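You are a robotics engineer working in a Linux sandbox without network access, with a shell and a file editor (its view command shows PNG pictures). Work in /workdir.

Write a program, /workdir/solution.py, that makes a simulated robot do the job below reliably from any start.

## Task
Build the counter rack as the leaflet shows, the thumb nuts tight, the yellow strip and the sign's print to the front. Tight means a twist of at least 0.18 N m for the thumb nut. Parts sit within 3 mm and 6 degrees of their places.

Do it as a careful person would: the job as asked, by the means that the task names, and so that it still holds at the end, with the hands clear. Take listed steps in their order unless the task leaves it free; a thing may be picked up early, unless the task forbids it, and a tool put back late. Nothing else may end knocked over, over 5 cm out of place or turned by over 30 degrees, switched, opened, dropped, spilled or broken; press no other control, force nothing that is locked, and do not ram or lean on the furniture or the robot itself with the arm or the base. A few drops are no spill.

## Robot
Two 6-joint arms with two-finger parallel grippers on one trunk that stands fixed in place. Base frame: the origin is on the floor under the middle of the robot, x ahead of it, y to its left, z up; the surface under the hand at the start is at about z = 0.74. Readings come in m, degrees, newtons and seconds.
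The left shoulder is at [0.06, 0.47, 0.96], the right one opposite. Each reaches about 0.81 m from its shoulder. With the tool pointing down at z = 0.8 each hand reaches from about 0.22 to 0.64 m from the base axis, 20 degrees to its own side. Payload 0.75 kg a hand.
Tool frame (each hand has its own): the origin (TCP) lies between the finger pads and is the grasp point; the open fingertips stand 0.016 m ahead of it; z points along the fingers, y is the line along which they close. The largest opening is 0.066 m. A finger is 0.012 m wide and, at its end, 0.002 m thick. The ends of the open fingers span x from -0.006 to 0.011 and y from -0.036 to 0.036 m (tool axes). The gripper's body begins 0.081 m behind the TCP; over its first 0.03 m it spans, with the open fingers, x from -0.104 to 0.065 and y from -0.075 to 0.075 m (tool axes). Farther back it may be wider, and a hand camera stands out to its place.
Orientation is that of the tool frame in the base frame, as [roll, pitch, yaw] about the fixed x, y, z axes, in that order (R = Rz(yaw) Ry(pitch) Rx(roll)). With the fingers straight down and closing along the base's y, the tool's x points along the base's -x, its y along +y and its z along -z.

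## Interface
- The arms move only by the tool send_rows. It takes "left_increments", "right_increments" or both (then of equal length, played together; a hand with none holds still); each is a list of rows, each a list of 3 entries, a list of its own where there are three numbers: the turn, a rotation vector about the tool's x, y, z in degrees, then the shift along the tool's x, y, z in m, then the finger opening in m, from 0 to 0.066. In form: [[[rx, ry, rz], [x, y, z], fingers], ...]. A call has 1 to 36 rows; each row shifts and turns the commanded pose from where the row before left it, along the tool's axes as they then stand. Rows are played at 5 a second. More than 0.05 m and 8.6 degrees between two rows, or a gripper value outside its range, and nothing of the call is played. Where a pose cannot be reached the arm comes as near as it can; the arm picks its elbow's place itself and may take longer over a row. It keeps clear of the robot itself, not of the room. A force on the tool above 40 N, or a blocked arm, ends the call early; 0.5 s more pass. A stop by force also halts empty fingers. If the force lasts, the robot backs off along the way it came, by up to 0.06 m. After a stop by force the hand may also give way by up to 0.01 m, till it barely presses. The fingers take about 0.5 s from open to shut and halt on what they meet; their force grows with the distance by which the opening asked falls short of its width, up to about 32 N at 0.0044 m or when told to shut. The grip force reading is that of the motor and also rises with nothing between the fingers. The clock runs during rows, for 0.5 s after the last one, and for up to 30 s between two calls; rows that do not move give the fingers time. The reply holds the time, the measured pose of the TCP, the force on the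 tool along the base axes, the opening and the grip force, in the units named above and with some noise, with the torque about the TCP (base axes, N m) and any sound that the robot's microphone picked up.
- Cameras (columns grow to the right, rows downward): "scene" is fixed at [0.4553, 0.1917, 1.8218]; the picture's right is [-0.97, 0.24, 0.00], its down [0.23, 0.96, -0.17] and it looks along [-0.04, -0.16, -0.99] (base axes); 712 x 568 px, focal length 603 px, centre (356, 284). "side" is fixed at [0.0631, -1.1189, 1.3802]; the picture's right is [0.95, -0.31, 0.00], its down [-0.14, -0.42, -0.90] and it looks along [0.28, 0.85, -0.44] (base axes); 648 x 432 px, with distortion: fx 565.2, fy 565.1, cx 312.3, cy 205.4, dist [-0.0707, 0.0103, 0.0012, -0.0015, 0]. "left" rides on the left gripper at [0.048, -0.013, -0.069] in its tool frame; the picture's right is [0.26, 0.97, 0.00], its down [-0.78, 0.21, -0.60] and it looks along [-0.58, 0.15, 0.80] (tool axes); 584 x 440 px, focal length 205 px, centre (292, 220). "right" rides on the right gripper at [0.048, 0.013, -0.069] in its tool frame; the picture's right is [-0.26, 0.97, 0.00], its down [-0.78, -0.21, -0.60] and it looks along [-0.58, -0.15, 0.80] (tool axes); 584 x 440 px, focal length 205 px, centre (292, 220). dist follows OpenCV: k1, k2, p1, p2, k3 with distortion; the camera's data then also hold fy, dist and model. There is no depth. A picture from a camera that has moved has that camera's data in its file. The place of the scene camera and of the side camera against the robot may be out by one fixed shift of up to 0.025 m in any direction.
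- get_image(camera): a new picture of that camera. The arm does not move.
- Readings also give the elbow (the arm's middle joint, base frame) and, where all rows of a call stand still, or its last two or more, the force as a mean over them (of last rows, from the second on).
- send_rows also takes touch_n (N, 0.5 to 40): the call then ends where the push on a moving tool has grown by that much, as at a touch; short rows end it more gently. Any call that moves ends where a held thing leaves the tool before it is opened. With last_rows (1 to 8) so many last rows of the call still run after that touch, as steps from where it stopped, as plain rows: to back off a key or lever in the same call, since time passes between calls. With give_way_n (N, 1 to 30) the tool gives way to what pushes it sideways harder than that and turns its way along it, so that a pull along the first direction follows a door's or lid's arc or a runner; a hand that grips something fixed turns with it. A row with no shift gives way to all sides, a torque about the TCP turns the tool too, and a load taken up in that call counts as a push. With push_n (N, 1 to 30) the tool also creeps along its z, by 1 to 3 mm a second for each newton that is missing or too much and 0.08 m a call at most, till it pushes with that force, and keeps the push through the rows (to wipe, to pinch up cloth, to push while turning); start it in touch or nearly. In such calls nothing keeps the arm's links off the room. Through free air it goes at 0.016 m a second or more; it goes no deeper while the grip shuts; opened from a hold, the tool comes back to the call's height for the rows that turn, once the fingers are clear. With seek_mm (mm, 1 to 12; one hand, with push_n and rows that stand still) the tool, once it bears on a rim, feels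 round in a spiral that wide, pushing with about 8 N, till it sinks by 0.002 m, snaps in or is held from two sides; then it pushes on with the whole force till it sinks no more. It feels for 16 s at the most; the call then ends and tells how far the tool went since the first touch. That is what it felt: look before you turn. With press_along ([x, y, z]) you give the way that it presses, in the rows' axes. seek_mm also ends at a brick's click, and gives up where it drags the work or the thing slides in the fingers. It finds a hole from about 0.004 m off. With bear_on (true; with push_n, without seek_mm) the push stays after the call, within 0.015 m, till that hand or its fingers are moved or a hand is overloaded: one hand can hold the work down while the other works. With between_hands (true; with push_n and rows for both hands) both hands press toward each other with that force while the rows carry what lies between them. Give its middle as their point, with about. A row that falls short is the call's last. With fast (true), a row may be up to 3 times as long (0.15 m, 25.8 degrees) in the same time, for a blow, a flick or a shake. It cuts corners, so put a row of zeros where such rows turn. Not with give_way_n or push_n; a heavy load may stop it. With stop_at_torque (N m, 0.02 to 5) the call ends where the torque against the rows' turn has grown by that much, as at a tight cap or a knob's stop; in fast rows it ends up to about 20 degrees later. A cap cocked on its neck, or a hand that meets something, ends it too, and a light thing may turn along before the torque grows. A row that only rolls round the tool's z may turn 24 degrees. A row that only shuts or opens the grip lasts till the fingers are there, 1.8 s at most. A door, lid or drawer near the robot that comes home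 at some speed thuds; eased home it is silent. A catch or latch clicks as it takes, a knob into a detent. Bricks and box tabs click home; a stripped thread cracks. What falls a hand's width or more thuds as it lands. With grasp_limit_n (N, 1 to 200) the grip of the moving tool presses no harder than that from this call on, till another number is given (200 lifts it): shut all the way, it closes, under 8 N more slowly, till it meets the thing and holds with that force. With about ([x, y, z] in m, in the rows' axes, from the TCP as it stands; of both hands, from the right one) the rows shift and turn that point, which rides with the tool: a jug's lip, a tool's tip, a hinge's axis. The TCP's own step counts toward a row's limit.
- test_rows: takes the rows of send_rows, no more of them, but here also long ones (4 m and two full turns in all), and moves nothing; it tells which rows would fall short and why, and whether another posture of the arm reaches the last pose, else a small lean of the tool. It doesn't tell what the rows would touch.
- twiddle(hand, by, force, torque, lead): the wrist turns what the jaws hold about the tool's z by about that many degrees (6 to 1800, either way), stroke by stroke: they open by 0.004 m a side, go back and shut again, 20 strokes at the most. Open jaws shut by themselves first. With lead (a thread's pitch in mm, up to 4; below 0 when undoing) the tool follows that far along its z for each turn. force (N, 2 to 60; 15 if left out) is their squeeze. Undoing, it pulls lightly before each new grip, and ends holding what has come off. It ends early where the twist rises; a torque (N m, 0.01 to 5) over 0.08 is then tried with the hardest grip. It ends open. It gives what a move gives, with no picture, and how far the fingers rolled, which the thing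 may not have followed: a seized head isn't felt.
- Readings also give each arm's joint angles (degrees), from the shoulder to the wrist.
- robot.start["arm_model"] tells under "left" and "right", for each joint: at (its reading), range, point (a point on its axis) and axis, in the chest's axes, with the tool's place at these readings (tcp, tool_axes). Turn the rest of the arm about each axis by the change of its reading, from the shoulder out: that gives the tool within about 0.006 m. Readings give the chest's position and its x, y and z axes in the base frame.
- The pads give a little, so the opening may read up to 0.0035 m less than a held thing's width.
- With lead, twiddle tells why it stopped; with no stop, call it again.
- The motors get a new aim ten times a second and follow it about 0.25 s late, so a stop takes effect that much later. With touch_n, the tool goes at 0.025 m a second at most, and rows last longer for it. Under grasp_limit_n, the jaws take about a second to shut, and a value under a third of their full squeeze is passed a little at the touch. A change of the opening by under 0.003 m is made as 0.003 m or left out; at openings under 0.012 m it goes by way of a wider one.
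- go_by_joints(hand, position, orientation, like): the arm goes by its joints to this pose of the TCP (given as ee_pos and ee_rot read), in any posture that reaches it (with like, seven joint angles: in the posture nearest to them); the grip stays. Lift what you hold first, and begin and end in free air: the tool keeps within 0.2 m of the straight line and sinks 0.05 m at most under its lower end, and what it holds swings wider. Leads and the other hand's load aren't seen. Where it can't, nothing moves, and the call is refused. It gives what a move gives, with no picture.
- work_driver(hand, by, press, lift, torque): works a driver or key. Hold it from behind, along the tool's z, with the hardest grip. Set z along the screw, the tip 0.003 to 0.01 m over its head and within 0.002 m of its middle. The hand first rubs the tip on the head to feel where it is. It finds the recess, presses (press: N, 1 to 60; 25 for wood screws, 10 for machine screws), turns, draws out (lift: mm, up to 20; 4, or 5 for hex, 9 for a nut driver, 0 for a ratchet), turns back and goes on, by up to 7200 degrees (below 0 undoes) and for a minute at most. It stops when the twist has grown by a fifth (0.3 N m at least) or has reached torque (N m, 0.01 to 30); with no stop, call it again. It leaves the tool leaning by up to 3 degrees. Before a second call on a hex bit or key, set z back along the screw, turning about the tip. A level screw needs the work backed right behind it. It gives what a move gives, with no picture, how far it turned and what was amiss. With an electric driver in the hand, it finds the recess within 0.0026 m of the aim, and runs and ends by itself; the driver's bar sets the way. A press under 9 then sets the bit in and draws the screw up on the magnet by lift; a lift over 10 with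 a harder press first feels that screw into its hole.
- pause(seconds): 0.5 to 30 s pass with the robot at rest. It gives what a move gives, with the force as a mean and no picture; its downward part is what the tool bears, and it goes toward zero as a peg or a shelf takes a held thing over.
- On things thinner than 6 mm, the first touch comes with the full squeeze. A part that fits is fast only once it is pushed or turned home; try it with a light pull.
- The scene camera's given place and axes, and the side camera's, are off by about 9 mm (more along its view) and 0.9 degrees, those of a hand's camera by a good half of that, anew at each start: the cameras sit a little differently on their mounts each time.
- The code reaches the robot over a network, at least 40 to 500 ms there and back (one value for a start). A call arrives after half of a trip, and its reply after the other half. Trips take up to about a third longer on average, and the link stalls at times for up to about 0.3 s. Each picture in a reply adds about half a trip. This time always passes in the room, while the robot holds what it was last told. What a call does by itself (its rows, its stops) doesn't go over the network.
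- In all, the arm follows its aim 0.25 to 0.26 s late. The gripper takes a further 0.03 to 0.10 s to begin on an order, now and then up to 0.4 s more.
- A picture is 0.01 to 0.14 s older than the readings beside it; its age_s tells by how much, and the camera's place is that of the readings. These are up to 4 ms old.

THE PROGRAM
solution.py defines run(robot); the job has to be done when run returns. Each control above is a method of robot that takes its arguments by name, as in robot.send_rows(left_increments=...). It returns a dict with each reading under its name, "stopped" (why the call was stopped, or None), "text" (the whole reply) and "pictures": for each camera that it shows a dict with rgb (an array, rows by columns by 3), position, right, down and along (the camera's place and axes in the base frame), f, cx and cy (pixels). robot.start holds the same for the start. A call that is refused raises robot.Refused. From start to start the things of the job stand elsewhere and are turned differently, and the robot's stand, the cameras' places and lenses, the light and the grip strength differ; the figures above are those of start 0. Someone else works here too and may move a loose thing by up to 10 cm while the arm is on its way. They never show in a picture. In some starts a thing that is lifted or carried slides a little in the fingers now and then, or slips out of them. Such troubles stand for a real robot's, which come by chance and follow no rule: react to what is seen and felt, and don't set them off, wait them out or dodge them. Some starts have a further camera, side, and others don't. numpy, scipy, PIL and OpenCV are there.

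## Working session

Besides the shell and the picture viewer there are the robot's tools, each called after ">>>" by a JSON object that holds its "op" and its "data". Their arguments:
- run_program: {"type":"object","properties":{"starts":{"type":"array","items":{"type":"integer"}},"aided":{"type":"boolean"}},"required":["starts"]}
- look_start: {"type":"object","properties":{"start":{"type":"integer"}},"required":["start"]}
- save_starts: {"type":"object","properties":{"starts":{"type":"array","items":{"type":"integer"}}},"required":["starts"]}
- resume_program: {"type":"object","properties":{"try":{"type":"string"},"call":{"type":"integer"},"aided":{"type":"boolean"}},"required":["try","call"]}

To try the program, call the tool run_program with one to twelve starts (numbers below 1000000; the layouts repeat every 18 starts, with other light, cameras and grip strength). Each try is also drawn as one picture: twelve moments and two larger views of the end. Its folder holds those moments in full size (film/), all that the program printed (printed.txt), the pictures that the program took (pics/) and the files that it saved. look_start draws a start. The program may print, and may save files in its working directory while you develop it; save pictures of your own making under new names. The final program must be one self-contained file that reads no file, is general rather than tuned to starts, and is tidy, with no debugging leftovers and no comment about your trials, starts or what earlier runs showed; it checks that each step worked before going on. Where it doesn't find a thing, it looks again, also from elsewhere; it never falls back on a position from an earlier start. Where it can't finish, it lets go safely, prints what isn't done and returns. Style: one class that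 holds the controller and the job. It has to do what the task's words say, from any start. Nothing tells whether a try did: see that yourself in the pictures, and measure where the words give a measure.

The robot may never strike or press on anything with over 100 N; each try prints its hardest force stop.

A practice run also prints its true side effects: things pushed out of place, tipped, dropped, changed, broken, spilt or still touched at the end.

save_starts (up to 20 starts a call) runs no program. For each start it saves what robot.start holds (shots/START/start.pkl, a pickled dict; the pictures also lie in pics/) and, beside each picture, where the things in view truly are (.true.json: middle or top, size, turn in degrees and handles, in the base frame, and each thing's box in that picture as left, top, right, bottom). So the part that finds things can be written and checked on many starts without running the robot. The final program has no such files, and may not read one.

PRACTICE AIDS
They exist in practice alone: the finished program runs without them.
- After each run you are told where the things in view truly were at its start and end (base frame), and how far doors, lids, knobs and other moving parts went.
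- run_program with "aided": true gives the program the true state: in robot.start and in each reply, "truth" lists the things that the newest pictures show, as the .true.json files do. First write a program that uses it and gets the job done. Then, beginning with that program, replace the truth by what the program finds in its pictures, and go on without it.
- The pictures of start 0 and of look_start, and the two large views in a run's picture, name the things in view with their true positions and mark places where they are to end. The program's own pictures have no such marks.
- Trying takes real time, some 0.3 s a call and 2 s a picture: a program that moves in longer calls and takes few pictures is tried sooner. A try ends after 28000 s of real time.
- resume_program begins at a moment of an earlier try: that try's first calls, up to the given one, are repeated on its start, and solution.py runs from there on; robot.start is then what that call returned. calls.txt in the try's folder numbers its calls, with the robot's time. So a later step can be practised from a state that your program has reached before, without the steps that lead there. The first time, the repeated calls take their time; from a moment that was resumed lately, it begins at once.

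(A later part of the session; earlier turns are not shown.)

```bash
cd /workdir/src; cat p4_styles.py hook.py; cat ../tmp/fk/dry.py; cat ../tmp/fk/all.sh
```

```text
def nut_grip(lean):
    """The grip on a nut's head or, coming from its open end, on its neck; the lean is in degrees."""
    return gripping((0, 0, 0.024 if abs(lean) < 110 else 0.006), 0, lean * DEG)


def tipped(angles, height):
    """Turns about the x axis at a height."""
    return np.array([shift(z=height) @ turn(0, angle * DEG) @ shift(z=-height) for angle in angles])


# How each part is handled: its grips with their costs; the turns that leave it the same, and those that it
# may be taken in; the fingers' opening; the height from which it is viewed and to which it is lifted; its
# play in the fingers (mm, degrees); its feet, and how high they are above their seats when they enter.
AS_IT_IS = np.eye(4)[None]
ROUND = np.array([turn(2, angle * DEG) for angle in range(0, 360, 15)])
NUT_GRIP = gripping((PINCH[0], 0, NUT_HEAD))
SEARCH = [(0, 0)] + [(1.8 * MM * np.cos(k * DEG), 1.8 * MM * np.sin(k * DEG)) for k in (0, 180, 60, 240, 120, 300)]
SLOT_SEARCH = [(0, y * MM) for y in (0, 1.5, -1.5, 3, -3, 4.5, -4.5)]
ALONG_PADS, SLID = np.array([1, 0, 1, 0, 1, 0]), np.array([4, 1, 4, 2, 4, 1])
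SOCKET_GRIP, SOCKET_OPENING = 0.029, 0.044
STYLES = {
    "guard": SimpleNamespace(
        grips=[(0, gripping((0, 0, GUARD_BAR), yaw, lean * DEG, roll * DEG))
               for yaw in (0, np.pi) for lean in (0, -10, 10) for roll in (0, -6, 6, -12, 12)],
        spins=AS_IT_IS, takes=AS_IT_IS, width=2 * WIRE, opening=0.024, hover=0.07, lift=0.04, play=((2, 0.5, 1), (0.8, 1, 0.8)),
        feet=np.array([(x, 0, 0) for x, _ in PEGS]), entry=PEG_TOP - SEAT),
    "post": SimpleNamespace(
        grips=[(0, gripping((0, 0, 0.11 - max(0, lean - 30) * MM), 0, lean * DEG)) for lean in range(0, 70, 5)],
        spins=ROUND, takes=ROUND, width=2 * POST_RADIUS, opening=0.038, hover=0.06, lift=0.03, play=((1, 0.4, 1), (1, 1.5, 0.5)),
        feet=np.zeros((1, 3)), entry=SOCKET_TOP - SEAT),
    "pan": SimpleNamespace(
        grips=[(0, gripping((0, PAN_WALL / 2 - HALF_DEPTH, 0.0115), yaw, lean * DEG))
               for yaw in (0, np.pi) for lean in (0, -10, 10)],
        spins=AS_IT_IS, takes=tipped((0, -5, 5, -10), 0), width=PAN_WALL, opening=0.024, hover=0.08, lift=0.05,
        play=((2, 1, 2), (5, 2, 1.5)), feet=np.array([(x, y, 0) for x, y in SOCKETS]),
        entry=POST_TOP - POST_SHOULDER),
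    "nut": SimpleNamespace(
        grips=[(0.2 * (lean < 0), nut_grip(lean)) for lean in range(-175, 181, 5)],
        spins=ROUND, takes=ROUND, width=2 * NUT_RADIUS, opening=0.042, hover=0.05, lift=0.014, play=((1.5, 0.5, 1), (1.5, 2, 0.5)),
        feet=np.zeros((1, 3)), entry=0.004),
    "sign": SimpleNamespace(
        grips=[(10 * abs(x), gripping((x, 0, 0.066), yaw, lean * DEG))
               for x in (0, -0.03, 0.03) for yaw in (0, np.pi) for lean in (0, -12, 12, -24, 24, -34, 34)],
        spins=AS_IT_IS, takes=tipped((0, -4, 4, -8, 8, -11, 11), 0.01), width=SIGN_THICKNESS, opening=0.034, hover=0.06, lift=0.035,
        play=((2, 0.5, 1.5), (0.7, 1.5, 0.6)), feet=np.array([(-SIGN_HALF, 0, 0), (SIGN_HALF, 0, 0)]),
        entry=SLOT_TOP - PAN_FLOOR),
}
STYLES["pan"].takes = shift(y=-HALF_DEPTH) @ STYLES["pan"].takes @ shift(y=HALF_DEPTH)


def tilt_of(place):
    return angle_between(place[:3, 2], UP)


def flat_side_up(place):
    """The same round part, spun so that its y axis is level."""
    return place @ turn(2, heading(place[2, :2])) if tilt_of(place) > 10 * DEG else place


def resting_poses(spot, radius, height):
    """The ways in which a round part may rest at a spot: upright, on its head, or on its side."""
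    lying = [pose(spot + radius * UP) @ turn(2, yaw * DEG) @ turn(1, -np.pi / 2) @ shift(z=-height / 2)
             for yaw in range(0, 360, 30)]
    return [pose(spot), pose(spot + height * UP) @ turn(0, np.pi)] + lying

import pickle, time, os, traceback
np.set_printoptions(precision=4, suppress=True, linewidth=170)
NAMES={'rack base':'base','top pan':'pan','rack post':'post','thumb nut':'nut','wire guard':'guard','price sign':'sign','post board':'post board','sign board':'sign board'}
def tw(M): t=to_twist(M); return np.r_[t[:3]*1e3,t[3:]/DEG].round(1)
class Spy:
    def __init__(s,robot): s.r=robot; s.start=robot.start; s.Refused=robot.Refused; s.n=0; s.calls=[]; s.truth=robot.start.get('truth'); s.t=0
    def __getattr__(s,name):
        def call(**kw):
            s.n+=1
            try: r=getattr(s.r,name)(**kw)
            except s.Refused as e:
                s.log('REFUSED',name,e); raise
            if r.get('truth'): s.truth=r['truth']
            s.t=r.get('t',s.t)
            s.calls.append((s.n,name,kw,{k:v for k,v in r.items() if k not in('pictures',)}))
            if r.get('stopped'): s.log('STOP',name,r['stopped'][:150])
            ex=[k for k in r if not k.startswith(('left_','right_','chest')) and k not in('t','stopped','text','pictures','truth','taken') and 'allow' not in k and not k.startswith('stop')]
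            if ex: s.log('EXTRA',name,str({k:r[k] for k in ex})[:300])
            return r
        return call
    def log(s,*a):
        with open('log.txt','a') as f: print('[%d]'%s.n,*a,file=f)
DEV=[None]; _locate=locate; _joined=joined
def joined(parts):
    o=_joined(parts)
    if len(parts)>1: o.__name__=parts[0].kind.replace(' ','')+'+'
    return o
def locate(views,outline,place,basis,solids=()):
    f=_locate(views,outline,place,basis,solids); s=DEV[0]; name=outline.__name__.replace('_outline','')
    if not s.quiet:
        s.log('  fit',views[0].__dict__.get('hand'),name,f.count,round(f.share,2),'strain',round(f.strain,1),tw(inverse(place)@f.place),'sd',(norm(f.doubt[:3])*1e3).round(1))
        for v in views: s.draw(v,[(outline,f.place)],name,solids)
    return f
_find_stud=find_stud
def find_stud(view,near):
    p=_find_stud(view,near); s=DEV[0]; s.log('  stud',((p-near)*1e3).round(1)); u=project(view,p).astype(int)
    im=cv2.resize(view.rgb[max(0,u[1]-30):u[1]+30,max(0,u[0]-30):u[0]+30,::-1],None,fx=5,fy=5,interpolation=cv2.INTER_CUBIC)
    for q in project(view,ring(p,2.4*MM,ANY,8)[:,:3]): cv2.circle(im,tuple(((q-np.maximum(u-30,0)+.5)*5).astype(int)),1,(0,255,0),-1)
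    cv2.imwrite('s%03d.jpg'%view.n,im); return p
def quietly(name):
    def call(s,*a):
        q,s.quiet=s.quiet,True
        try: return getattr(RackBuilder,name)(s,*a)
        finally: s.quiet=q
    return call
class Dev(RackBuilder):
    def __init__(s,robot):
        super().__init__(Spy(robot)); s.views=[]; s.quiet=False; s.log=s.robot.log; DEV[0]=s
    calibrate=quietly('calibrate'); spot_flats=quietly('spot_flats')
    def look(s,hand,*a):
        v=super().look(hand,*a)
        s.views.append(dict(n=s.robot.n,hand=hand,camera=v.camera,tool=v.tool,joints=v.joints,opening=v.opening,focal=v.focal,centre=v.centre,doubt=v.doubt,
            parts=[(p.kind,p.place.copy()) for p in s.parts],hold={h:(a.held.kind,a.hold.copy()) if a.held else None for h,a in s.arms.items()},tools={h:s.tool(h) for h in HANDS},truth=s.robot.truth))
        v.n=s.robot.n
        return v
    def settle(s,hand,goal,point=PINCH,*a,**kw):
        n=s.robot.n; e0=apply(s.tool(hand),point)-apply(goal,point); ok=super().settle(hand,goal,point,*a,**kw)
        s.log('settle',hand,ok,s.robot.n-n,(e0*1e3).round(1),'->',((apply(s.tool(hand),point)-apply(goal,point))*1e3).round(1),tw(s.tool(hand)@inverse(goal))[3:]); return ok
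    def survey(s):
        try: super().survey()
        finally: s.log('SURVEY edge',s.table_edge,'leaflet',s.leaflet.place[:2,3],[(p.kind,s.err(p)) for p in s.parts if p.kind in FLAT or p.kind=='nut'])
    def err(s,p):
        c=apply(p.place,(p.points.min(0)+p.points.max(0))/2); T=s.true(p.kind,c)
        if not T: return c.round(3).tolist()
        return ((c-T[0][0])*1e3).round().astype(int).tolist()+([round(wrap(heading(p.place[:3,0])-T[0][1]*DEG)/DEG)] if p.kind not in('nut','post') else [])
    def examine_nut(s,nut):
        if nut.examined: return
        try: quietly('examine_nut')(s,nut)
        finally: s.log('nut examined',nut.examined,s.err(nut),'tilt',round(tilt_of(nut.place)/DEG),s.true('nut',nut.place[:3,3]))
    def pick(s,part,c):
        t=part.place@c.take@c.grip; u=c.seat@c.grip
        s.log('PICK',part.kind,c.hand,'cost %.1f'%c.cost,'lean',round(180-tilt_of(t)/DEG),round(180-tilt_of(u)/DEG),(backward(c.hand,t)/DEG).round(),(backward(c.hand,u)/DEG).round(),'to',c.seat[:3,3])
        super().pick(part,c); s.log('  held',tw(s.arms[c.hand].hold@c.grip),'open',s.opening(c.hand),s.true(part.kind,part.place[:3,3]))
    def post_watcher(s,hand,rack,seat):
        super().post_watcher(hand,rack,seat); t=s.tool(OTHER[hand]); s.log('WATCHER',s.watched is not None,apply(t,LENS)-seat[:3,3],round(180-tilt_of(t)/DEG))
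    def miss(s,part,seat):
        m=super().miss(part,seat); s.log('miss',part.kind,tw(inverse(seat)@part.place),'TRUE',s.true_rel(part)); return m
    def true_rel(s,part):
        ref='pan' if part.kind in('nut','sign') else 'base'; B=s.true(ref); T=s.true(part.kind,part.place[:3,3])
        if not(B and T): return None
        M=shift(*B[0][0][:2],TABLE)@turn(2,B[0][1]*DEG)
        return (apply(inverse(M),T[0][0])*1e3).round(1),'tilt',T[0][2],'yaw',round(wrap((T[0][1]-B[0][1])*DEG)/DEG),T[0][3]
    def slide_base(s,route):
        r=super().slide_base(route); s.log('SLID',s.err(s.base),len(route),r,s.base.place[:2,3],round(heading(s.base.place[:3,0])/DEG)); return r
    def choose_sockets(s,places):
        c,P=super().choose_sockets(places); s.log('PINS',c,len(places),[(p.socket,round(180-tilt_of(p.tools[0])/DEG),round(float(p.merit),2)) for p in P.values()]); return c,P
    def regrip(s,hand,nut):
        if s.robot.truth: s.picture(hand)
        s.log('  regrip z',(s.tool(hand)[:3,3]-nut.place[:3,3]).round(4),'F',s.reading[hand+'_wrist_force'],'T',s.reading[hand+'_wrist_torque'][2],s.true_rel(nut)); super().regrip(hand,nut)
    def dip(s,hand,top,depths):
        r=super().dip(hand,top,depths); s.robot.truth and s.picture(hand)
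        s.log('DIP top',(top[:3,3]*1e3).round(1),'rest',((r-top)[:3,3]*1e3).round(1),'F',s.reading[hand+'_wrist_force'],s.true_rel(s.arms[hand].held)); return r
    def twist(s,hand):
        t=super().twist(hand); s.log('  twist %.2f'%t,round(s.read_joints(hand)[5]/DEG,1)); return t
    def attempt(s,name,step):
        if s.only and name not in s.only: return True
        s.log('=====',name,'t',s.robot.t,'cpu',round(time.process_time()))
        def wrapped():
            try: step()
            except Exception as e: s.log('FAULT',e,[f.name for f in traceback.extract_tb(e.__traceback__)][1:]); raise
        ok=super().attempt(name,wrapped); s.checkpoint(name.replace(' ','')); s.dump(); return ok
    def recover(s):
        s.faults+=1
        if s.faults>s.max_faults: raise KeyboardInterrupt
        super().recover()
    only=None; faults=0; max_faults=5
    def draw(s,view,items,name,solids=()):
        im=cv2.resize((255*(view.rgb[...,::-1]/255.)**.7).astype(np.uint8),None,fx=2,fy=2,interpolation=cv2.INTER_CUBIC)
        for outline,place in items:
            _,px,_=edges_in(view,outline,place,solids)
            for u in px[in_sight(view,px)]: cv2.circle(im,tuple((((u+.5)*2-.5)*16).round().astype(int)),14,(0,255,0),-1,cv2.LINE_AA,4)
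        cv2.imwrite('v%03d_%s.jpg'%(getattr(view,'n',0),name.replace(' ','')),im,[1,80])
    def true(s,kind,near=None):
        T=[t for t in s.robot.truth or [] if NAMES.get(t['name'])==kind]
        if near is not None: T=sorted(T,key=lambda t:norm(np.array(t['centre'][:2])-near[:2]))[:1]
        return [(t['centre'],t.get('yaw'),t.get('tilt'),t.get('foot_top_z')) for t in T]
    def state(s,hand,note=''):
        r=s.reading; s.log(note,hand,'tcp',s.tool(hand)[:3,3],'F',r.get(hand+'_mean force',r[hand+'_wrist_force']),'T',r[hand+'_wrist_torque'],'open',r[hand+'_opening'],r[hand+'_gripper_force'],'lag',((s.arms[hand].aim-s.read_joints(hand))/DEG).round(1))
    def checkpoint(s,name):
        st={k:v for k,v in s.__dict__.items() if k not in('robot','reading','views','log','only','faults','max_faults')}
        parts=s.parts+[a.held for a in s.arms.values() if a.held]
        for p in parts: p.outline=None
        pickle.dump(st,open('ck_%s.pkl'%name,'wb'))
        for p in parts: p.outline=KINDS[p.kind][0]
        s.log('CHECKPOINT',name)
    def restore(s,path):
        s.__dict__.update(pickle.load(open(path,'rb')))
        for p in s.parts:
            q=make_part(p.kind,p.place); p.outline,p.solids,p.points=q.outline,q.solids,q.points
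    def dump(s):
        pickle.dump(s.views,open('views.pkl','wb')); pickle.dump(s.robot.calls,open('calls.pkl','wb'))
def run(robot):
    d=Dev(robot); t=time.time()
    try: experiment(d)
    except (Exception,KeyboardInterrupt):
        print(traceback.format_exc()[-600:])
    finally: d.dump(); print('real',round(time.time()-t),'cpu',round(time.process_time()),'calls',d.robot.n)
# logic-only dry run: perfect motion and an oracle for vision
import sys,time,os,glob,json; sys.path[:0]=['/workdir','/workdir/src']
import numpy as np, solution as S, fake, lib
from types import SimpleNamespace as NS
S.lag=lambda q,w:np.zeros(6); S.Dev.draw=lambda *a:None; S.Dev.dump=lambda s:None; S.Dev.checkpoint=lambda s,n:None
def loc(v,o,p,b,so=()):
    flip=o.__name__[:3] in('bas','pan','sig') and getattr(loc,'last',None) is not None and loc.v is v[0] and loc.o==o.__name__ and (loc.last[:3,0]@p[:3,0])<0
    loc.last,loc.v,loc.o=p,v[0],o.__name__
    return NS(place=p,share=1,count=100,merit=100-flip,strain=0,doubt=S.spread(p,p,.2,.1),information=np.eye(6))
S.locate=loc; S.find_stud=lambda v,n:n
class D(S.Dev):
    def get_bearings(s):
        for h in S.HANDS: s.park(h)
        P,s.table_edge=lib.layout(s.n0); s.scene_fix=np.eye(4); s.table_spots=S.table_spots(S.make_plan(s.overhead(),.74))
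        for k in('base','pan','post board','sign board','leaflet'):
            p=s.of_kind(k)[0]; s.shift_parts(s.with_load(p),[q for q in P if q.kind==k][0].place@S.inverse(p.place))
        T={tuple(t['centre']):t for f in glob.glob(f'/workdir/shots/{s.n0}/pics/*.true.json') for t in json.load(open(f))['things'] if t['name']=='thumb nut'}
        for t in T.values(): s.parts.append(S.make_part('nut',S.pose(t['centre'])@S.turn(2,(90 if t['tilt']==106 else 0)*S.DEG)@S.turn(1,t['tilt']*S.DEG)@S.shift(z=-.01525)))
    def examine_nut(s,nut):
        if not nut.examined: s.close_look(nut,.15,8); s.close_look(nut,.15,40,50); nut.examined=True
    def opening(s,h): return s.arms[h].grip or .02
    def check_grip(s,h,p): pass
    def twist(s,h): return .39
    def survey(s): pass
    def dip(s,h,top,d): S.RackBuilder.dip(s,h,top,[0.002]); return S.shift(z=-.0035*(len(d)==1))@top
    max_faults=0
class F(fake.Fake):
    k=0
    def send_rows(s,**kw):
        r=super().send_rows(**kw)
        if 'stop_at_torque' in kw:
            s.k+=1
            if s.k%8==0: r['stopped']='torque'
        s.t=getattr(s,'t',0)+.9+.2*len(kw.get('left_increments') or kw['right_increments']); r['t']=round(s.t); return r
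for n in map(int,sys.argv[1:]):
    os.makedirs(str(n),exist_ok=True); os.chdir(str(n)); open('log.txt','w').close()
    d=D(F(n)); d.n0=n; t=time.process_time(); print('== layout',n)
    try: d.build()
    except KeyboardInterrupt: pass
    print('calls',d.robot.n,'t',d.robot.t,'cpu',round(time.process_time()-t)); os.chdir('..')
cd /workdir/tmp/fk; (python3 dry.py 0 1 2 3 4 5 6 7 8 > a.txt 2>&1 & python3 dry.py 9 10 11 12 13 14 15 16 17 > b.txt 2>&1; wait); cat a.txt b.txt | grep -v tightened | paste -s | sed 's/==/\n/g' | cut -c1-200; grep -H -E "FAULT" */log.txt | cut -c1-220
```

```bash
cd /workdir/src; cat p2_vision.py p6_survey.py
```

```text
# An outline is an array of edge samples: point, direction along the edge, direction across it,
# and the contrast that rises in that direction (ANY where its sign isn't known).

def line(start, end, inward, contrast, spacing=4 * MM):
    start, end = np.array(start, float), np.array(end, float)
    count = max(3, int(norm(end - start) / spacing))
    points = start + (np.arange(count)[:, None] + 0.5) / count * (end - start)
    return np.hstack([points, np.tile(np.r_[unit(end - start), inward, contrast], (count, 1))])


def ring(centre, radius, contrast, count=24):
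    angles = (np.arange(count) + 0.5) * 2 * np.pi / count
    out = np.c_[np.cos(angles), np.sin(angles), np.zeros(count)]
    return np.hstack([centre + radius * out, np.cross(UP, out), -out, np.tile(contrast, (count, 1))])


def rectangle(centre, half_x, half_y, contrast, spacing=5 * MM):
    corners = centre + np.array([[-1, -1, 0], [1, -1, 0], [1, 1, 0], [-1, 1, 0]]) * [half_x, half_y, 0]
    return np.vstack([line(a, b, np.cross(UP, unit(b - a)), contrast, spacing)
                      for a, b in zip(corners, np.roll(corners, -1, 0))])


def rod(start, end, radius, eye, contrast, spacing=4 * MM):
    """The two sides of a round bar as seen from the eye."""
    start, end = np.array(start, float), np.array(end, float)
    axis = unit(end - start)
    towards = eye - start - (eye - start) @ axis * axis
    near = min(radius / norm(towards), 0.99)
    sides = []
    for sign in (1, -1):
        out = near * unit(towards) + sign * np.sqrt(1 - near ** 2) * np.cross(axis, unit(towards))
        sides.append(line(start + radius * out, end + radius * out, -out, contrast, spacing))
    return np.vstack(sides)


def facing(samples, eye):
    """Which samples lie on a side that is turned to the eye."""
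    return ((eye - samples[:, :3]) * samples[:, 6:9]).sum(1) < 0


def placed(matrix, samples):
    rotation = matrix[:3, :3].T
    return np.hstack([apply(matrix, samples[:, :3]), samples[:, 3:6] @ rotation,
                      samples[:, 6:9] @ rotation, samples[:, 9:]])


def box(centre, half):
    return SimpleNamespace(frame=pose(centre), half=np.array(half, float), round=False)


def drum(x, y, low, high, radius):
    return SimpleNamespace(frame=shift(x, y, (low + high) / 2),
                           half=np.array([radius, radius, (high - low) / 2]), round=True)


def moved(matrix, solids):
    return [SimpleNamespace(frame=matrix @ s.frame, half=s.half, round=s.round) for s in solids]


def hidden(points, eye, solids, margin=-0.4 * MM):
    """Which points lie behind one of the solids."""
    result = np.zeros(len(points), bool)
    for solid in solids:
        local, half = inverse(solid.frame), solid.half + margin
        start = apply(local, eye)
        ray = apply(local, points) - start + 1e-12
        first, last = (-half - start) / ray, (half - start) / ray
        enter, leave = np.minimum(first, last).max(1), np.maximum(first, last).min(1)
        if solid.round:
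            square = (ray[:, :2] ** 2).sum(1)
            middle = -(ray[:, :2] @ start[:2]) / square
            chord = middle ** 2 - (start[:2] @ start[:2] - half[0] ** 2) / square
            root = np.sqrt(np.maximum(chord, 0))
            enter, leave = np.maximum(enter, middle - root), np.minimum(leave, middle + root)
        result |= np.maximum(enter, 0) < np.minimum(leave, 1)
    return result


def camera_pose(picture):
    axes = np.array([picture["right"], picture["down"], picture["along"]]).T
    return pose(picture["position"], Rotation.from_matrix(axes).as_matrix())


def make_view(picture, camera):
    rgb = np.asarray(picture["rgb"])
    tone = np.log(cv2.GaussianBlur(rgb.astype(np.float32), (0, 0), 0.6) + 40)
    return SimpleNamespace(rgb=rgb, tone=tone, camera=camera, focal=picture["f"], slopes={},
                           centre=np.array([picture["cx"], picture["cy"]]) - 0.5,
                           free=np.ones(rgb.shape[:2], bool))


def project(view, points):
    local = apply(inverse(view.camera), points)
    return view.focal * local[..., :2] / np.maximum(local[..., 2:], 1e-3) + view.centre


def rays(view, pixels):
    pixels = np.asarray(pixels, float)
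    local = np.concatenate([(pixels - view.centre) / view.focal, np.ones(pixels.shape[:-1] + (1,))], -1)
    return unit(local @ view.camera[:3, :3].T)


def on_plane(view, pixels, height):
    ray, eye = rays(view, pixels), view.camera[:3, 3]
    return eye + ray * ((height - eye[2]) / np.minimum(ray[..., 2:], -1e-3))


def sample(image, pixels):
    pixels = np.asarray(pixels, np.float32)
    return cv2.remap(image, pixels[..., 0], pixels[..., 1], cv2.INTER_LINEAR, borderMode=cv2.BORDER_REPLICATE)


def in_sight(view, pixels):
    height, width = view.free.shape
    u, v = np.clip(np.round(pixels), -1, 9999).astype(int).T
    inside = (u > 2) & (u < width - 3) & (v > 2) & (v < height - 3)
    return inside & view.free[np.clip(v, 0, height - 1), np.clip(u, 0, width - 1)]


def edges_in(view, outline, place, solids=()):
    """The outline's unhidden samples, with their pixels and their normals in the picture."""
    eye = view.camera[:3, 3]
    samples = placed(place, outline(apply(inverse(place), eye)))
    samples = samples[~hidden(samples[:, :3], eye, solids, MM)]
    points = samples[:, :3]
    pixels = project(view, points)
    along = unit(project(view, points + 1e-4 * samples[:, 3:6]) - pixels)
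    normals = along[:, ::-1] * [1, -1]
    inward = project(view, points + 1e-4 * samples[:, 6:9]) - pixels
    normals *= np.where((inward * normals).sum(1) < 0, -1, 1)[:, None]
    return samples, pixels, normals


def response(change, contrast):
    return np.where(contrast.any(-1), (change * contrast).sum(-1), norm(change) / np.sqrt(3))


def find_edges(view, pixels, normals, contrasts, width):
    """Looks along each normal for the best edge of the right kind; gives offsets and strengths."""
    steps = np.arange(-np.ceil(width) - 1, np.ceil(width) + 1.01, 0.5)
    across = pixels[:, None] + steps[:, None] * normals[:, None]
    along = normals[:, None, ::-1] * [1, -1]
    profile = sum(sample(view.tone, across + k * along) for k in (-1, 0, 1)) / 3
    strength = response(profile[:, 2:] - profile[:, :-2], contrasts[:, None])
    before, peak, after = strength[:, :-2], strength[:, 1:-1], strength[:, 2:]
    score = peak * ((peak >= before) & (peak > after)) * np.exp(-0.75 * (steps[2:-2] / width) ** 2)
    best = np.arange(len(pixels)), score.argmax(1)
    curve = np.minimum(before[best] - 2 * peak[best] + after[best], -1e-9)
    offsets = steps[2:-2][best[1]] + np.clip(0.25 * (before[best] - after[best]) / curve, -0.5, 0.5)
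    return offsets, np.where(score[best] > 0, peak[best], 0)


def adjoint(place, frame):
    """Converts twists of a frame into twists of a pose that moves with it."""
    relative = inverse(place) @ frame
    rotation, offset = relative[:3, :3], relative[:3, 3]
    return np.block([[rotation, np.cross(offset, rotation.T).T], [np.zeros((3, 3)), rotation]])


def spread(place, frame, shifts, turns):
    """Uncertainty of a pose (mm and degrees, in the axes of a frame) as twists in the pose's own frame."""
    return adjoint(place, frame) * np.r_[np.broadcast_to(shifts, 3) * MM, np.broadcast_to(turns, 3) * DEG]


def combined(*bases):
    """Independent uncertainties as one, in six columns."""
    axes, sizes, _ = np.linalg.svd(np.hstack(bases), full_matrices=False)
    return axes * sizes


def slope(view, scale):
    if scale not in view.slopes:
        smooth = cv2.GaussianBlur(view.tone, (0, 0), scale)
        change = np.stack([cv2.Sobel(smooth, -1, 1, 0), cv2.Sobel(smooth, -1, 0, 1)], 2) * (0.3 * scale)
        change[~view.free] = change[[0, -1]] = change[:, [0, -1]] = 0
        view.slopes[scale] = change
    return view.slopes[scale]


def target(view, outline, place, basis, solids=()):
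    """An outline to be looked for in a view; the basis turns the unknowns of a fit into a twist of its pose."""
    return SimpleNamespace(view=view, outline=outline, place=place, basis=basis, solids=solids)


def seek(targets, scales=(4, 3, 2, 1.5, 1), tries=1000):
    """Coarse alignment of outlines: a random search that narrows in on the strongest edges."""
    rng = np.random.default_rng(0)
    size = targets[0].basis.shape[1]
    best, middle, cover = np.zeros(size), np.zeros(size), np.eye(size)
    for scale in scales:
        draws = rng.multivariate_normal(middle, cover, tries)
        draws[0] = best
        score = -0.25 * (draws ** 2).sum(1)
        for item in targets:
            view, twists = item.view, draws @ item.basis.T
            rotations = Rotation.from_rotvec(twists[:, 3:]).as_matrix().transpose(0, 2, 1)
            guess = item.place @ from_twist(twists[0])
            samples, pixels, normals = edges_in(view, item.outline, guess, item.solids)
            near = np.flatnonzero((np.abs(pixels - view.centre) < view.centre + 20).all(1))
            near = near[::1 + len(near) // 300]
            points = apply(inverse(guess), samples[near, :3]) @ rotations + twists[:, None, :3]
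            cells = np.clip(project(view, apply(item.place, points)) + 0.5, 0, np.array(view.free.shape[::-1]) - 1)
            change = slope(view, scale)[cells[..., 1].astype(int), cells[..., 0].astype(int)]
            across = np.einsum("knac,na->knc", change, normals[near])
            score += np.tanh(response(across, samples[near, 9:]) / 0.2).sum(1)
        elite = draws[np.argsort(-score)[:tries // 40]]
        best, middle, cover = elite[0], elite.mean(0), 1.5 * np.cov(elite.T) + 1e-3 * np.eye(size)
    return best


def match_edges(item, state, width):
    """Matches an outline with the edges near it.

    Gives its pose, what the edges tell about a twist of that pose (an information matrix and a pull),
    how many samples are visible and how many of them have found their edge.
    """
    view, place = item.view, item.place @ from_twist(item.basis @ state)
    match = SimpleNamespace(place=place, information=np.zeros((6, 6)), pull=np.zeros(6), visible=0, count=0)
    samples, pixels, normals = edges_in(view, item.outline, place, item.solids)
    seen = in_sight(view, pixels)
    if seen.any():
        samples, pixels, normals = samples[seen], pixels[seen], normals[seen]
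        offsets, strength = find_edges(view, pixels, normals, samples[:, 9:], width)
        local = apply(inverse(place), samples[:, :3])
        rates = np.array([((project(view, apply(place @ from_twist(step), local)) - pixels) * normals).sum(1)
                          for step in np.eye(6) * 1e-6]).T / 1e-6
        grain = np.hypot(0.32, 0.25 * MM * view.focal / norm(samples[:, :3] - view.camera[:3, 3]))
        noise = np.maximum(grain, width / 4)
        length = np.minimum(norm(project(view, samples[:, :3] + 2 * MM * samples[:, 3:6]) - pixels) / 1.5, 1)
        weight = length * np.clip(strength / 0.06, 0, 1) ** 2 / (noise * (1 + (offsets / noise) ** 2)) ** 2
        swell = rates.T @ weight / (weight.sum() + 1 / EDGE_BIAS ** 2)
        match.information = rates.T @ (rates * weight[:, None]) - np.outer(swell, rates.T @ weight)
        match.pull = rates.T @ (weight * offsets) - swell * (weight @ offsets)
        match.visible, match.count = len(samples), int(((np.abs(offsets) < 2.2 * grain) & (strength > 0.025)).sum())
    return match


def fit(targets, start, widths=(4, 3, 2, 2, 1.5, 1.5)):
    """Fine alignment of outlines with the edges in their views.

    The pose, the information and the doubt that remains are those of the first outline.
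    """
    state = start.copy()
    for width in widths:
        matches = [match_edges(item, state, width) for item in targets]
        sureness, pull = np.eye(len(state)), -state
        for item, match in zip(targets, matches):
            sureness += item.basis.T @ match.information @ item.basis
            pull += item.basis.T @ match.pull
        state += np.linalg.solve(sureness, pull)
    first, (sizes, axes) = targets[0], np.linalg.eigh(sureness)
    count, visible = sum(match.count for match in matches), max(sum(match.visible for match in matches), 1)
    return SimpleNamespace(place=first.place @ from_twist(first.basis @ state), information=matches[0].information,
                           doubt=first.basis @ axes * 2 / np.sqrt(np.maximum(sizes, 1) + 3), state=state,
                           strain=norm(state), count=count, share=count / visible, merit=count ** 2 / visible)


def locate(*targets):
    """The better of a fit from the expected poses and one from a coarse search round them."""
    starts = np.zeros(targets[0].basis.shape[1]), seek(targets)
    return max((fit(targets, start) for start in starts), key=lambda found: found.count - found.strain ** 2)


    # ---------------------------------------------------------------- finding things

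    def of_kind(self, kind):
        return [part for part in self.parts if part.kind == kind]

    def with_load(self, part):
        return [part] + [other for other in self.parts if other.carrier is part]

    def shift_parts(self, parts, change):
        for part in parts:
            part.place = change @ part.place

    def find(self, parts, view, doubt, swivel, guess=None, sway=0):
        """Fits resting parts as one to a view; they may be this far (mm, degrees) from where they are expected."""
        guess = parts[0].place if guess is None else guess
        basis = combined(spread(guess, pose(guess[:3, 3]), (doubt, doubt, 1.5), (0.2, 0.2, swivel)),
                         spread(guess, guess @ shift(z=0.012), 0, (sway, 0, 0)))
        if parts[0].kind in FLAT:
            basis = combined(basis, spread(guess, view.camera, *view.doubt))
        found = locate(target(view, joined(parts), guess, basis, self.others(view.hand, parts)))
        found.seen = found.count >= 8 and found.share >= (0.45 if found.count >= 15 else 0.7)
        if not found.seen:
            found.place, found.doubt = guess, basis
        found.change = found.place @ inverse(parts[0].place)
        return found

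    def sight(self, parts, view, doubt, swivel):
        """Measures resting parts and takes along what they carry or are fitted to."""
        found, main = self.find(parts, view, doubt, swivel), parts[0]
        self.shift_parts(self.with_load(self.base if main is self.pan and main.fitted else main), found.change)
        return found

    def overhead(self):
        picture = self.picture("scene")
        fix, doubt = (np.eye(4), (12, 0.3)) if self.scene_fix is None else (self.scene_fix, (3, 0.3))
        view = make_view(picture, fix @ camera_pose(picture))
        view.hand, view.doubt = None, doubt
        return view

    def overviews(self):
        """Views of the table: from the scene camera, and then, if more are wanted, from each hand."""
        for hand in HANDS:
            self.park(hand)
        yield self.overhead()
        for hand in HANDS[::-1]:
            for side in (0.3, 0.05):
                if self.arms[hand].held is None:
                    self.travel(hand, pointing(hand, (0.36, side * SIDE[hand], 1.06), 0, 20 * DEG)
                                @ turn(2, -SIDE[hand] * np.pi / 4), OPEN)
                    yield self.look(hand)
            self.park(hand)

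    def search_flat(self, part, view, taken):
        """The best fit of a flat thing with its load to the rectangles in a view that are like it."""
        top = self.pan if part is self.base and self.pan.fitted else part
        contrast, step, edge = FLAT[top.kind]
        plan, half = make_plan(view, TABLE + top.place[2, 3] - part.place[2, 3] + edge), part.solids[0].half[:2]
        fits = []
        while len(fits) < 6 and not any(found.share > 0.66 for found in fits):
            place = best_rectangle(plan, contrast, step, half, taken)
            taken = taken + footprint(place, half)
            fits += [self.find(self.with_load(part), view, 5, 2, guess) for guess in (place, place @ turn(2, np.pi))]
        return fits

    def spot_flats(self, parts, view):
        """Looks for flat things where they were, and else all over the view; gives those that aren't found."""
        fits = [[self.find(self.with_load(part), view, 6, 2)] if part.place[2, 3] > TABLE / 2 else [] for part in parts]
        taken, missing = footprint(self.leaflet.place @ shift(y=0.15), (0.21, 0.15)), []
        for part, options in sorted(zip(parts, fits), key=lambda pair: not any(found.share > 0.66 for found in pair[1])):
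            if not any(found.share > 0.66 for found in options):
                options += self.search_flat(part, view, taken)
            best = max(options, key=lambda found: found.merit)
            if best.share < 0.55:
                missing.append(part)
                continue
            self.shift_parts(self.with_load(part), level(best.place, TABLE) @ inverse(part.place))
            part.examined, taken = False, taken + footprint(part.place, part.solids[0].half)
        return missing

    def floor_at(self, view, pixel, above):
        """The spot on the table or on a flat thing that has something this far above it at a pixel."""
        spots = [on_plane(view, pixel, TABLE + above) - above * UP]
        for part in self.parts:
            if part.kind in FLAT:
                plate = part.solids[0].half
                spot = on_plane(view, pixel, part.place[2, 3] + 2 * plate[2] + above) - above * UP
                if (np.abs(apply(inverse(part.place), spot)) < plate)[:2].all():
                    spots.append(spot)
        return max(spots, key=lambda spot: spot[2])

    def spot_nuts(self, view):
        """Takes red patches of a nut's size that nothing known accounts for to be the missing nuts."""
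        eye = view.camera[:3, 3]
        for area, pixel in red_spots(view):
            spot = self.floor_at(view, pixel, NECK_HEIGHT)
            middle = spot + NECK_HEIGHT * UP
            size = np.sqrt(area) * norm(middle - eye) / view.focal
            known = solids_of(self.of_kind("nut") + [self.sign, self.leaflet])
            if (len(self.of_kind("nut")) < 4 and 0.015 < size < 0.05 and reachable_spot(spot)
                    and not hidden((middle + 0.02 * unit(middle - eye))[None], eye, known, 6 * MM)[0]):
                self.parts.append(make_part("nut", pose(spot)))

    def survey(self):
        """Finds the flat things with their loads, and the nuts that aren't known."""
        missing = [part for part in self.parts if part.kind in FLAT and not part.fitted
                   and all(arm.held is not part for arm in self.arms.values())]
        self.parts = [part for part in self.parts if part.kind != "nut" or part.examined or part.carrier]
        for view in self.overviews():
            if view.hand is None:
                plan = make_plan(view, TABLE)
                self.table_edge, self.table_spots = table_edge(plan), table_spots(plan)
                self.leaflet.place = leaflet_place(plan, self.table_edge)
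            missing = self.spot_flats(missing, view)
            self.spot_nuts(view)
            if not missing and len(self.of_kind("nut")) == 4:
                break
        if missing:
            raise RuntimeError("the %s isn't found" % missing[0].kind)

    def get_bearings(self):
        """Surveys the table, calibrates the hands on the base, and the scene camera after them."""
        self.scene_fix = None
        self.survey()
        surveyed, rest = self.base.place, without(self.parts, [self.base])
        self.calibrate(self.base)
        found = self.find([self.base], self.overhead(), 3, 1, surveyed)
        if not found.seen:
            raise RuntimeError("the base has been moved")
        self.scene_fix = inverse(found.change)
        self.shift_parts(rest, self.base.place @ inverse(surveyed))
        self.survey()

    def nearer_hand(self, part):
        return min(HANDS, key=lambda hand: norm(part.place[:3, 3] - SHOULDER[hand]))

    def close_look(self, part, span, lean, aside=0):
        """A view of a part from the hand that is nearer to it."""
        hand, middle = self.nearer_hand(part), apply(part.place, part.points.mean(0))
        self.make_room(hand, middle)
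        self.travel(hand, self.vantage(hand, middle, span, 0, lean, self.with_load(part), aside), OPEN)
        return self.look(hand)

    def examine(self, part):
        """Takes a close look at a flat thing or the sign, to measure it and to tell its front from its rear."""
        if part.examined:
            return
        parts, view = self.with_load(part), self.close_look(part, 0.22, 32)
        found = max((self.find(parts, view, 6, 2, part.place @ turn(2, yaw)) for yaw in (0, np.pi)),
                    key=lambda option: option.merit)
        if not found.seen:
            raise RuntimeError("the %s isn't where it was" % part.kind)
        self.shift_parts(parts, found.change)
        part.examined = True

    def examine_nut(self, nut):
        """Looks at a nut from above and from the side to learn how it lies."""
        if nut.examined:
            return
        views = [self.close_look(nut, 0.15, 8), self.close_look(nut, 0.15, 40, 50)]
        middle, options = apply(nut.place, (0, 0, NUT_HEIGHT / 2)), []
        spot = self.floor_at(views[0], project(views[0], middle), NUT_HEIGHT / 2)
        for guess in resting_poses(spot, NUT_RADIUS, NUT_HEIGHT):
            centre = pose(apply(guess, (0, 0, NUT_HEIGHT / 2)))
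            turns = (8, 8, 12) if abs(guess[2, 2]) < 0.5 else (0.5, 0.5, 0)
            fits = [locate(target(view, nut.outline, guess, spread(guess, centre, (5, 5, 2.5), turns),
                                  self.others(view.hand, [nut]))) for view in views]
            axes = [found.place[:3, 2] for found in fits]
            options.append((sum(found.share for found in fits) - angle_between(*axes) - 0.1 * (turns[0] > 1),
                            blend(fits[0].place, fits[1].place, 0.5)))
        score, place = max(options, key=lambda option: option[0])
        if score < 0.9:
            self.parts = without(self.parts, [nut])
            raise RuntimeError("a nut isn't where it was")
        nut.place, nut.examined = place, True
```

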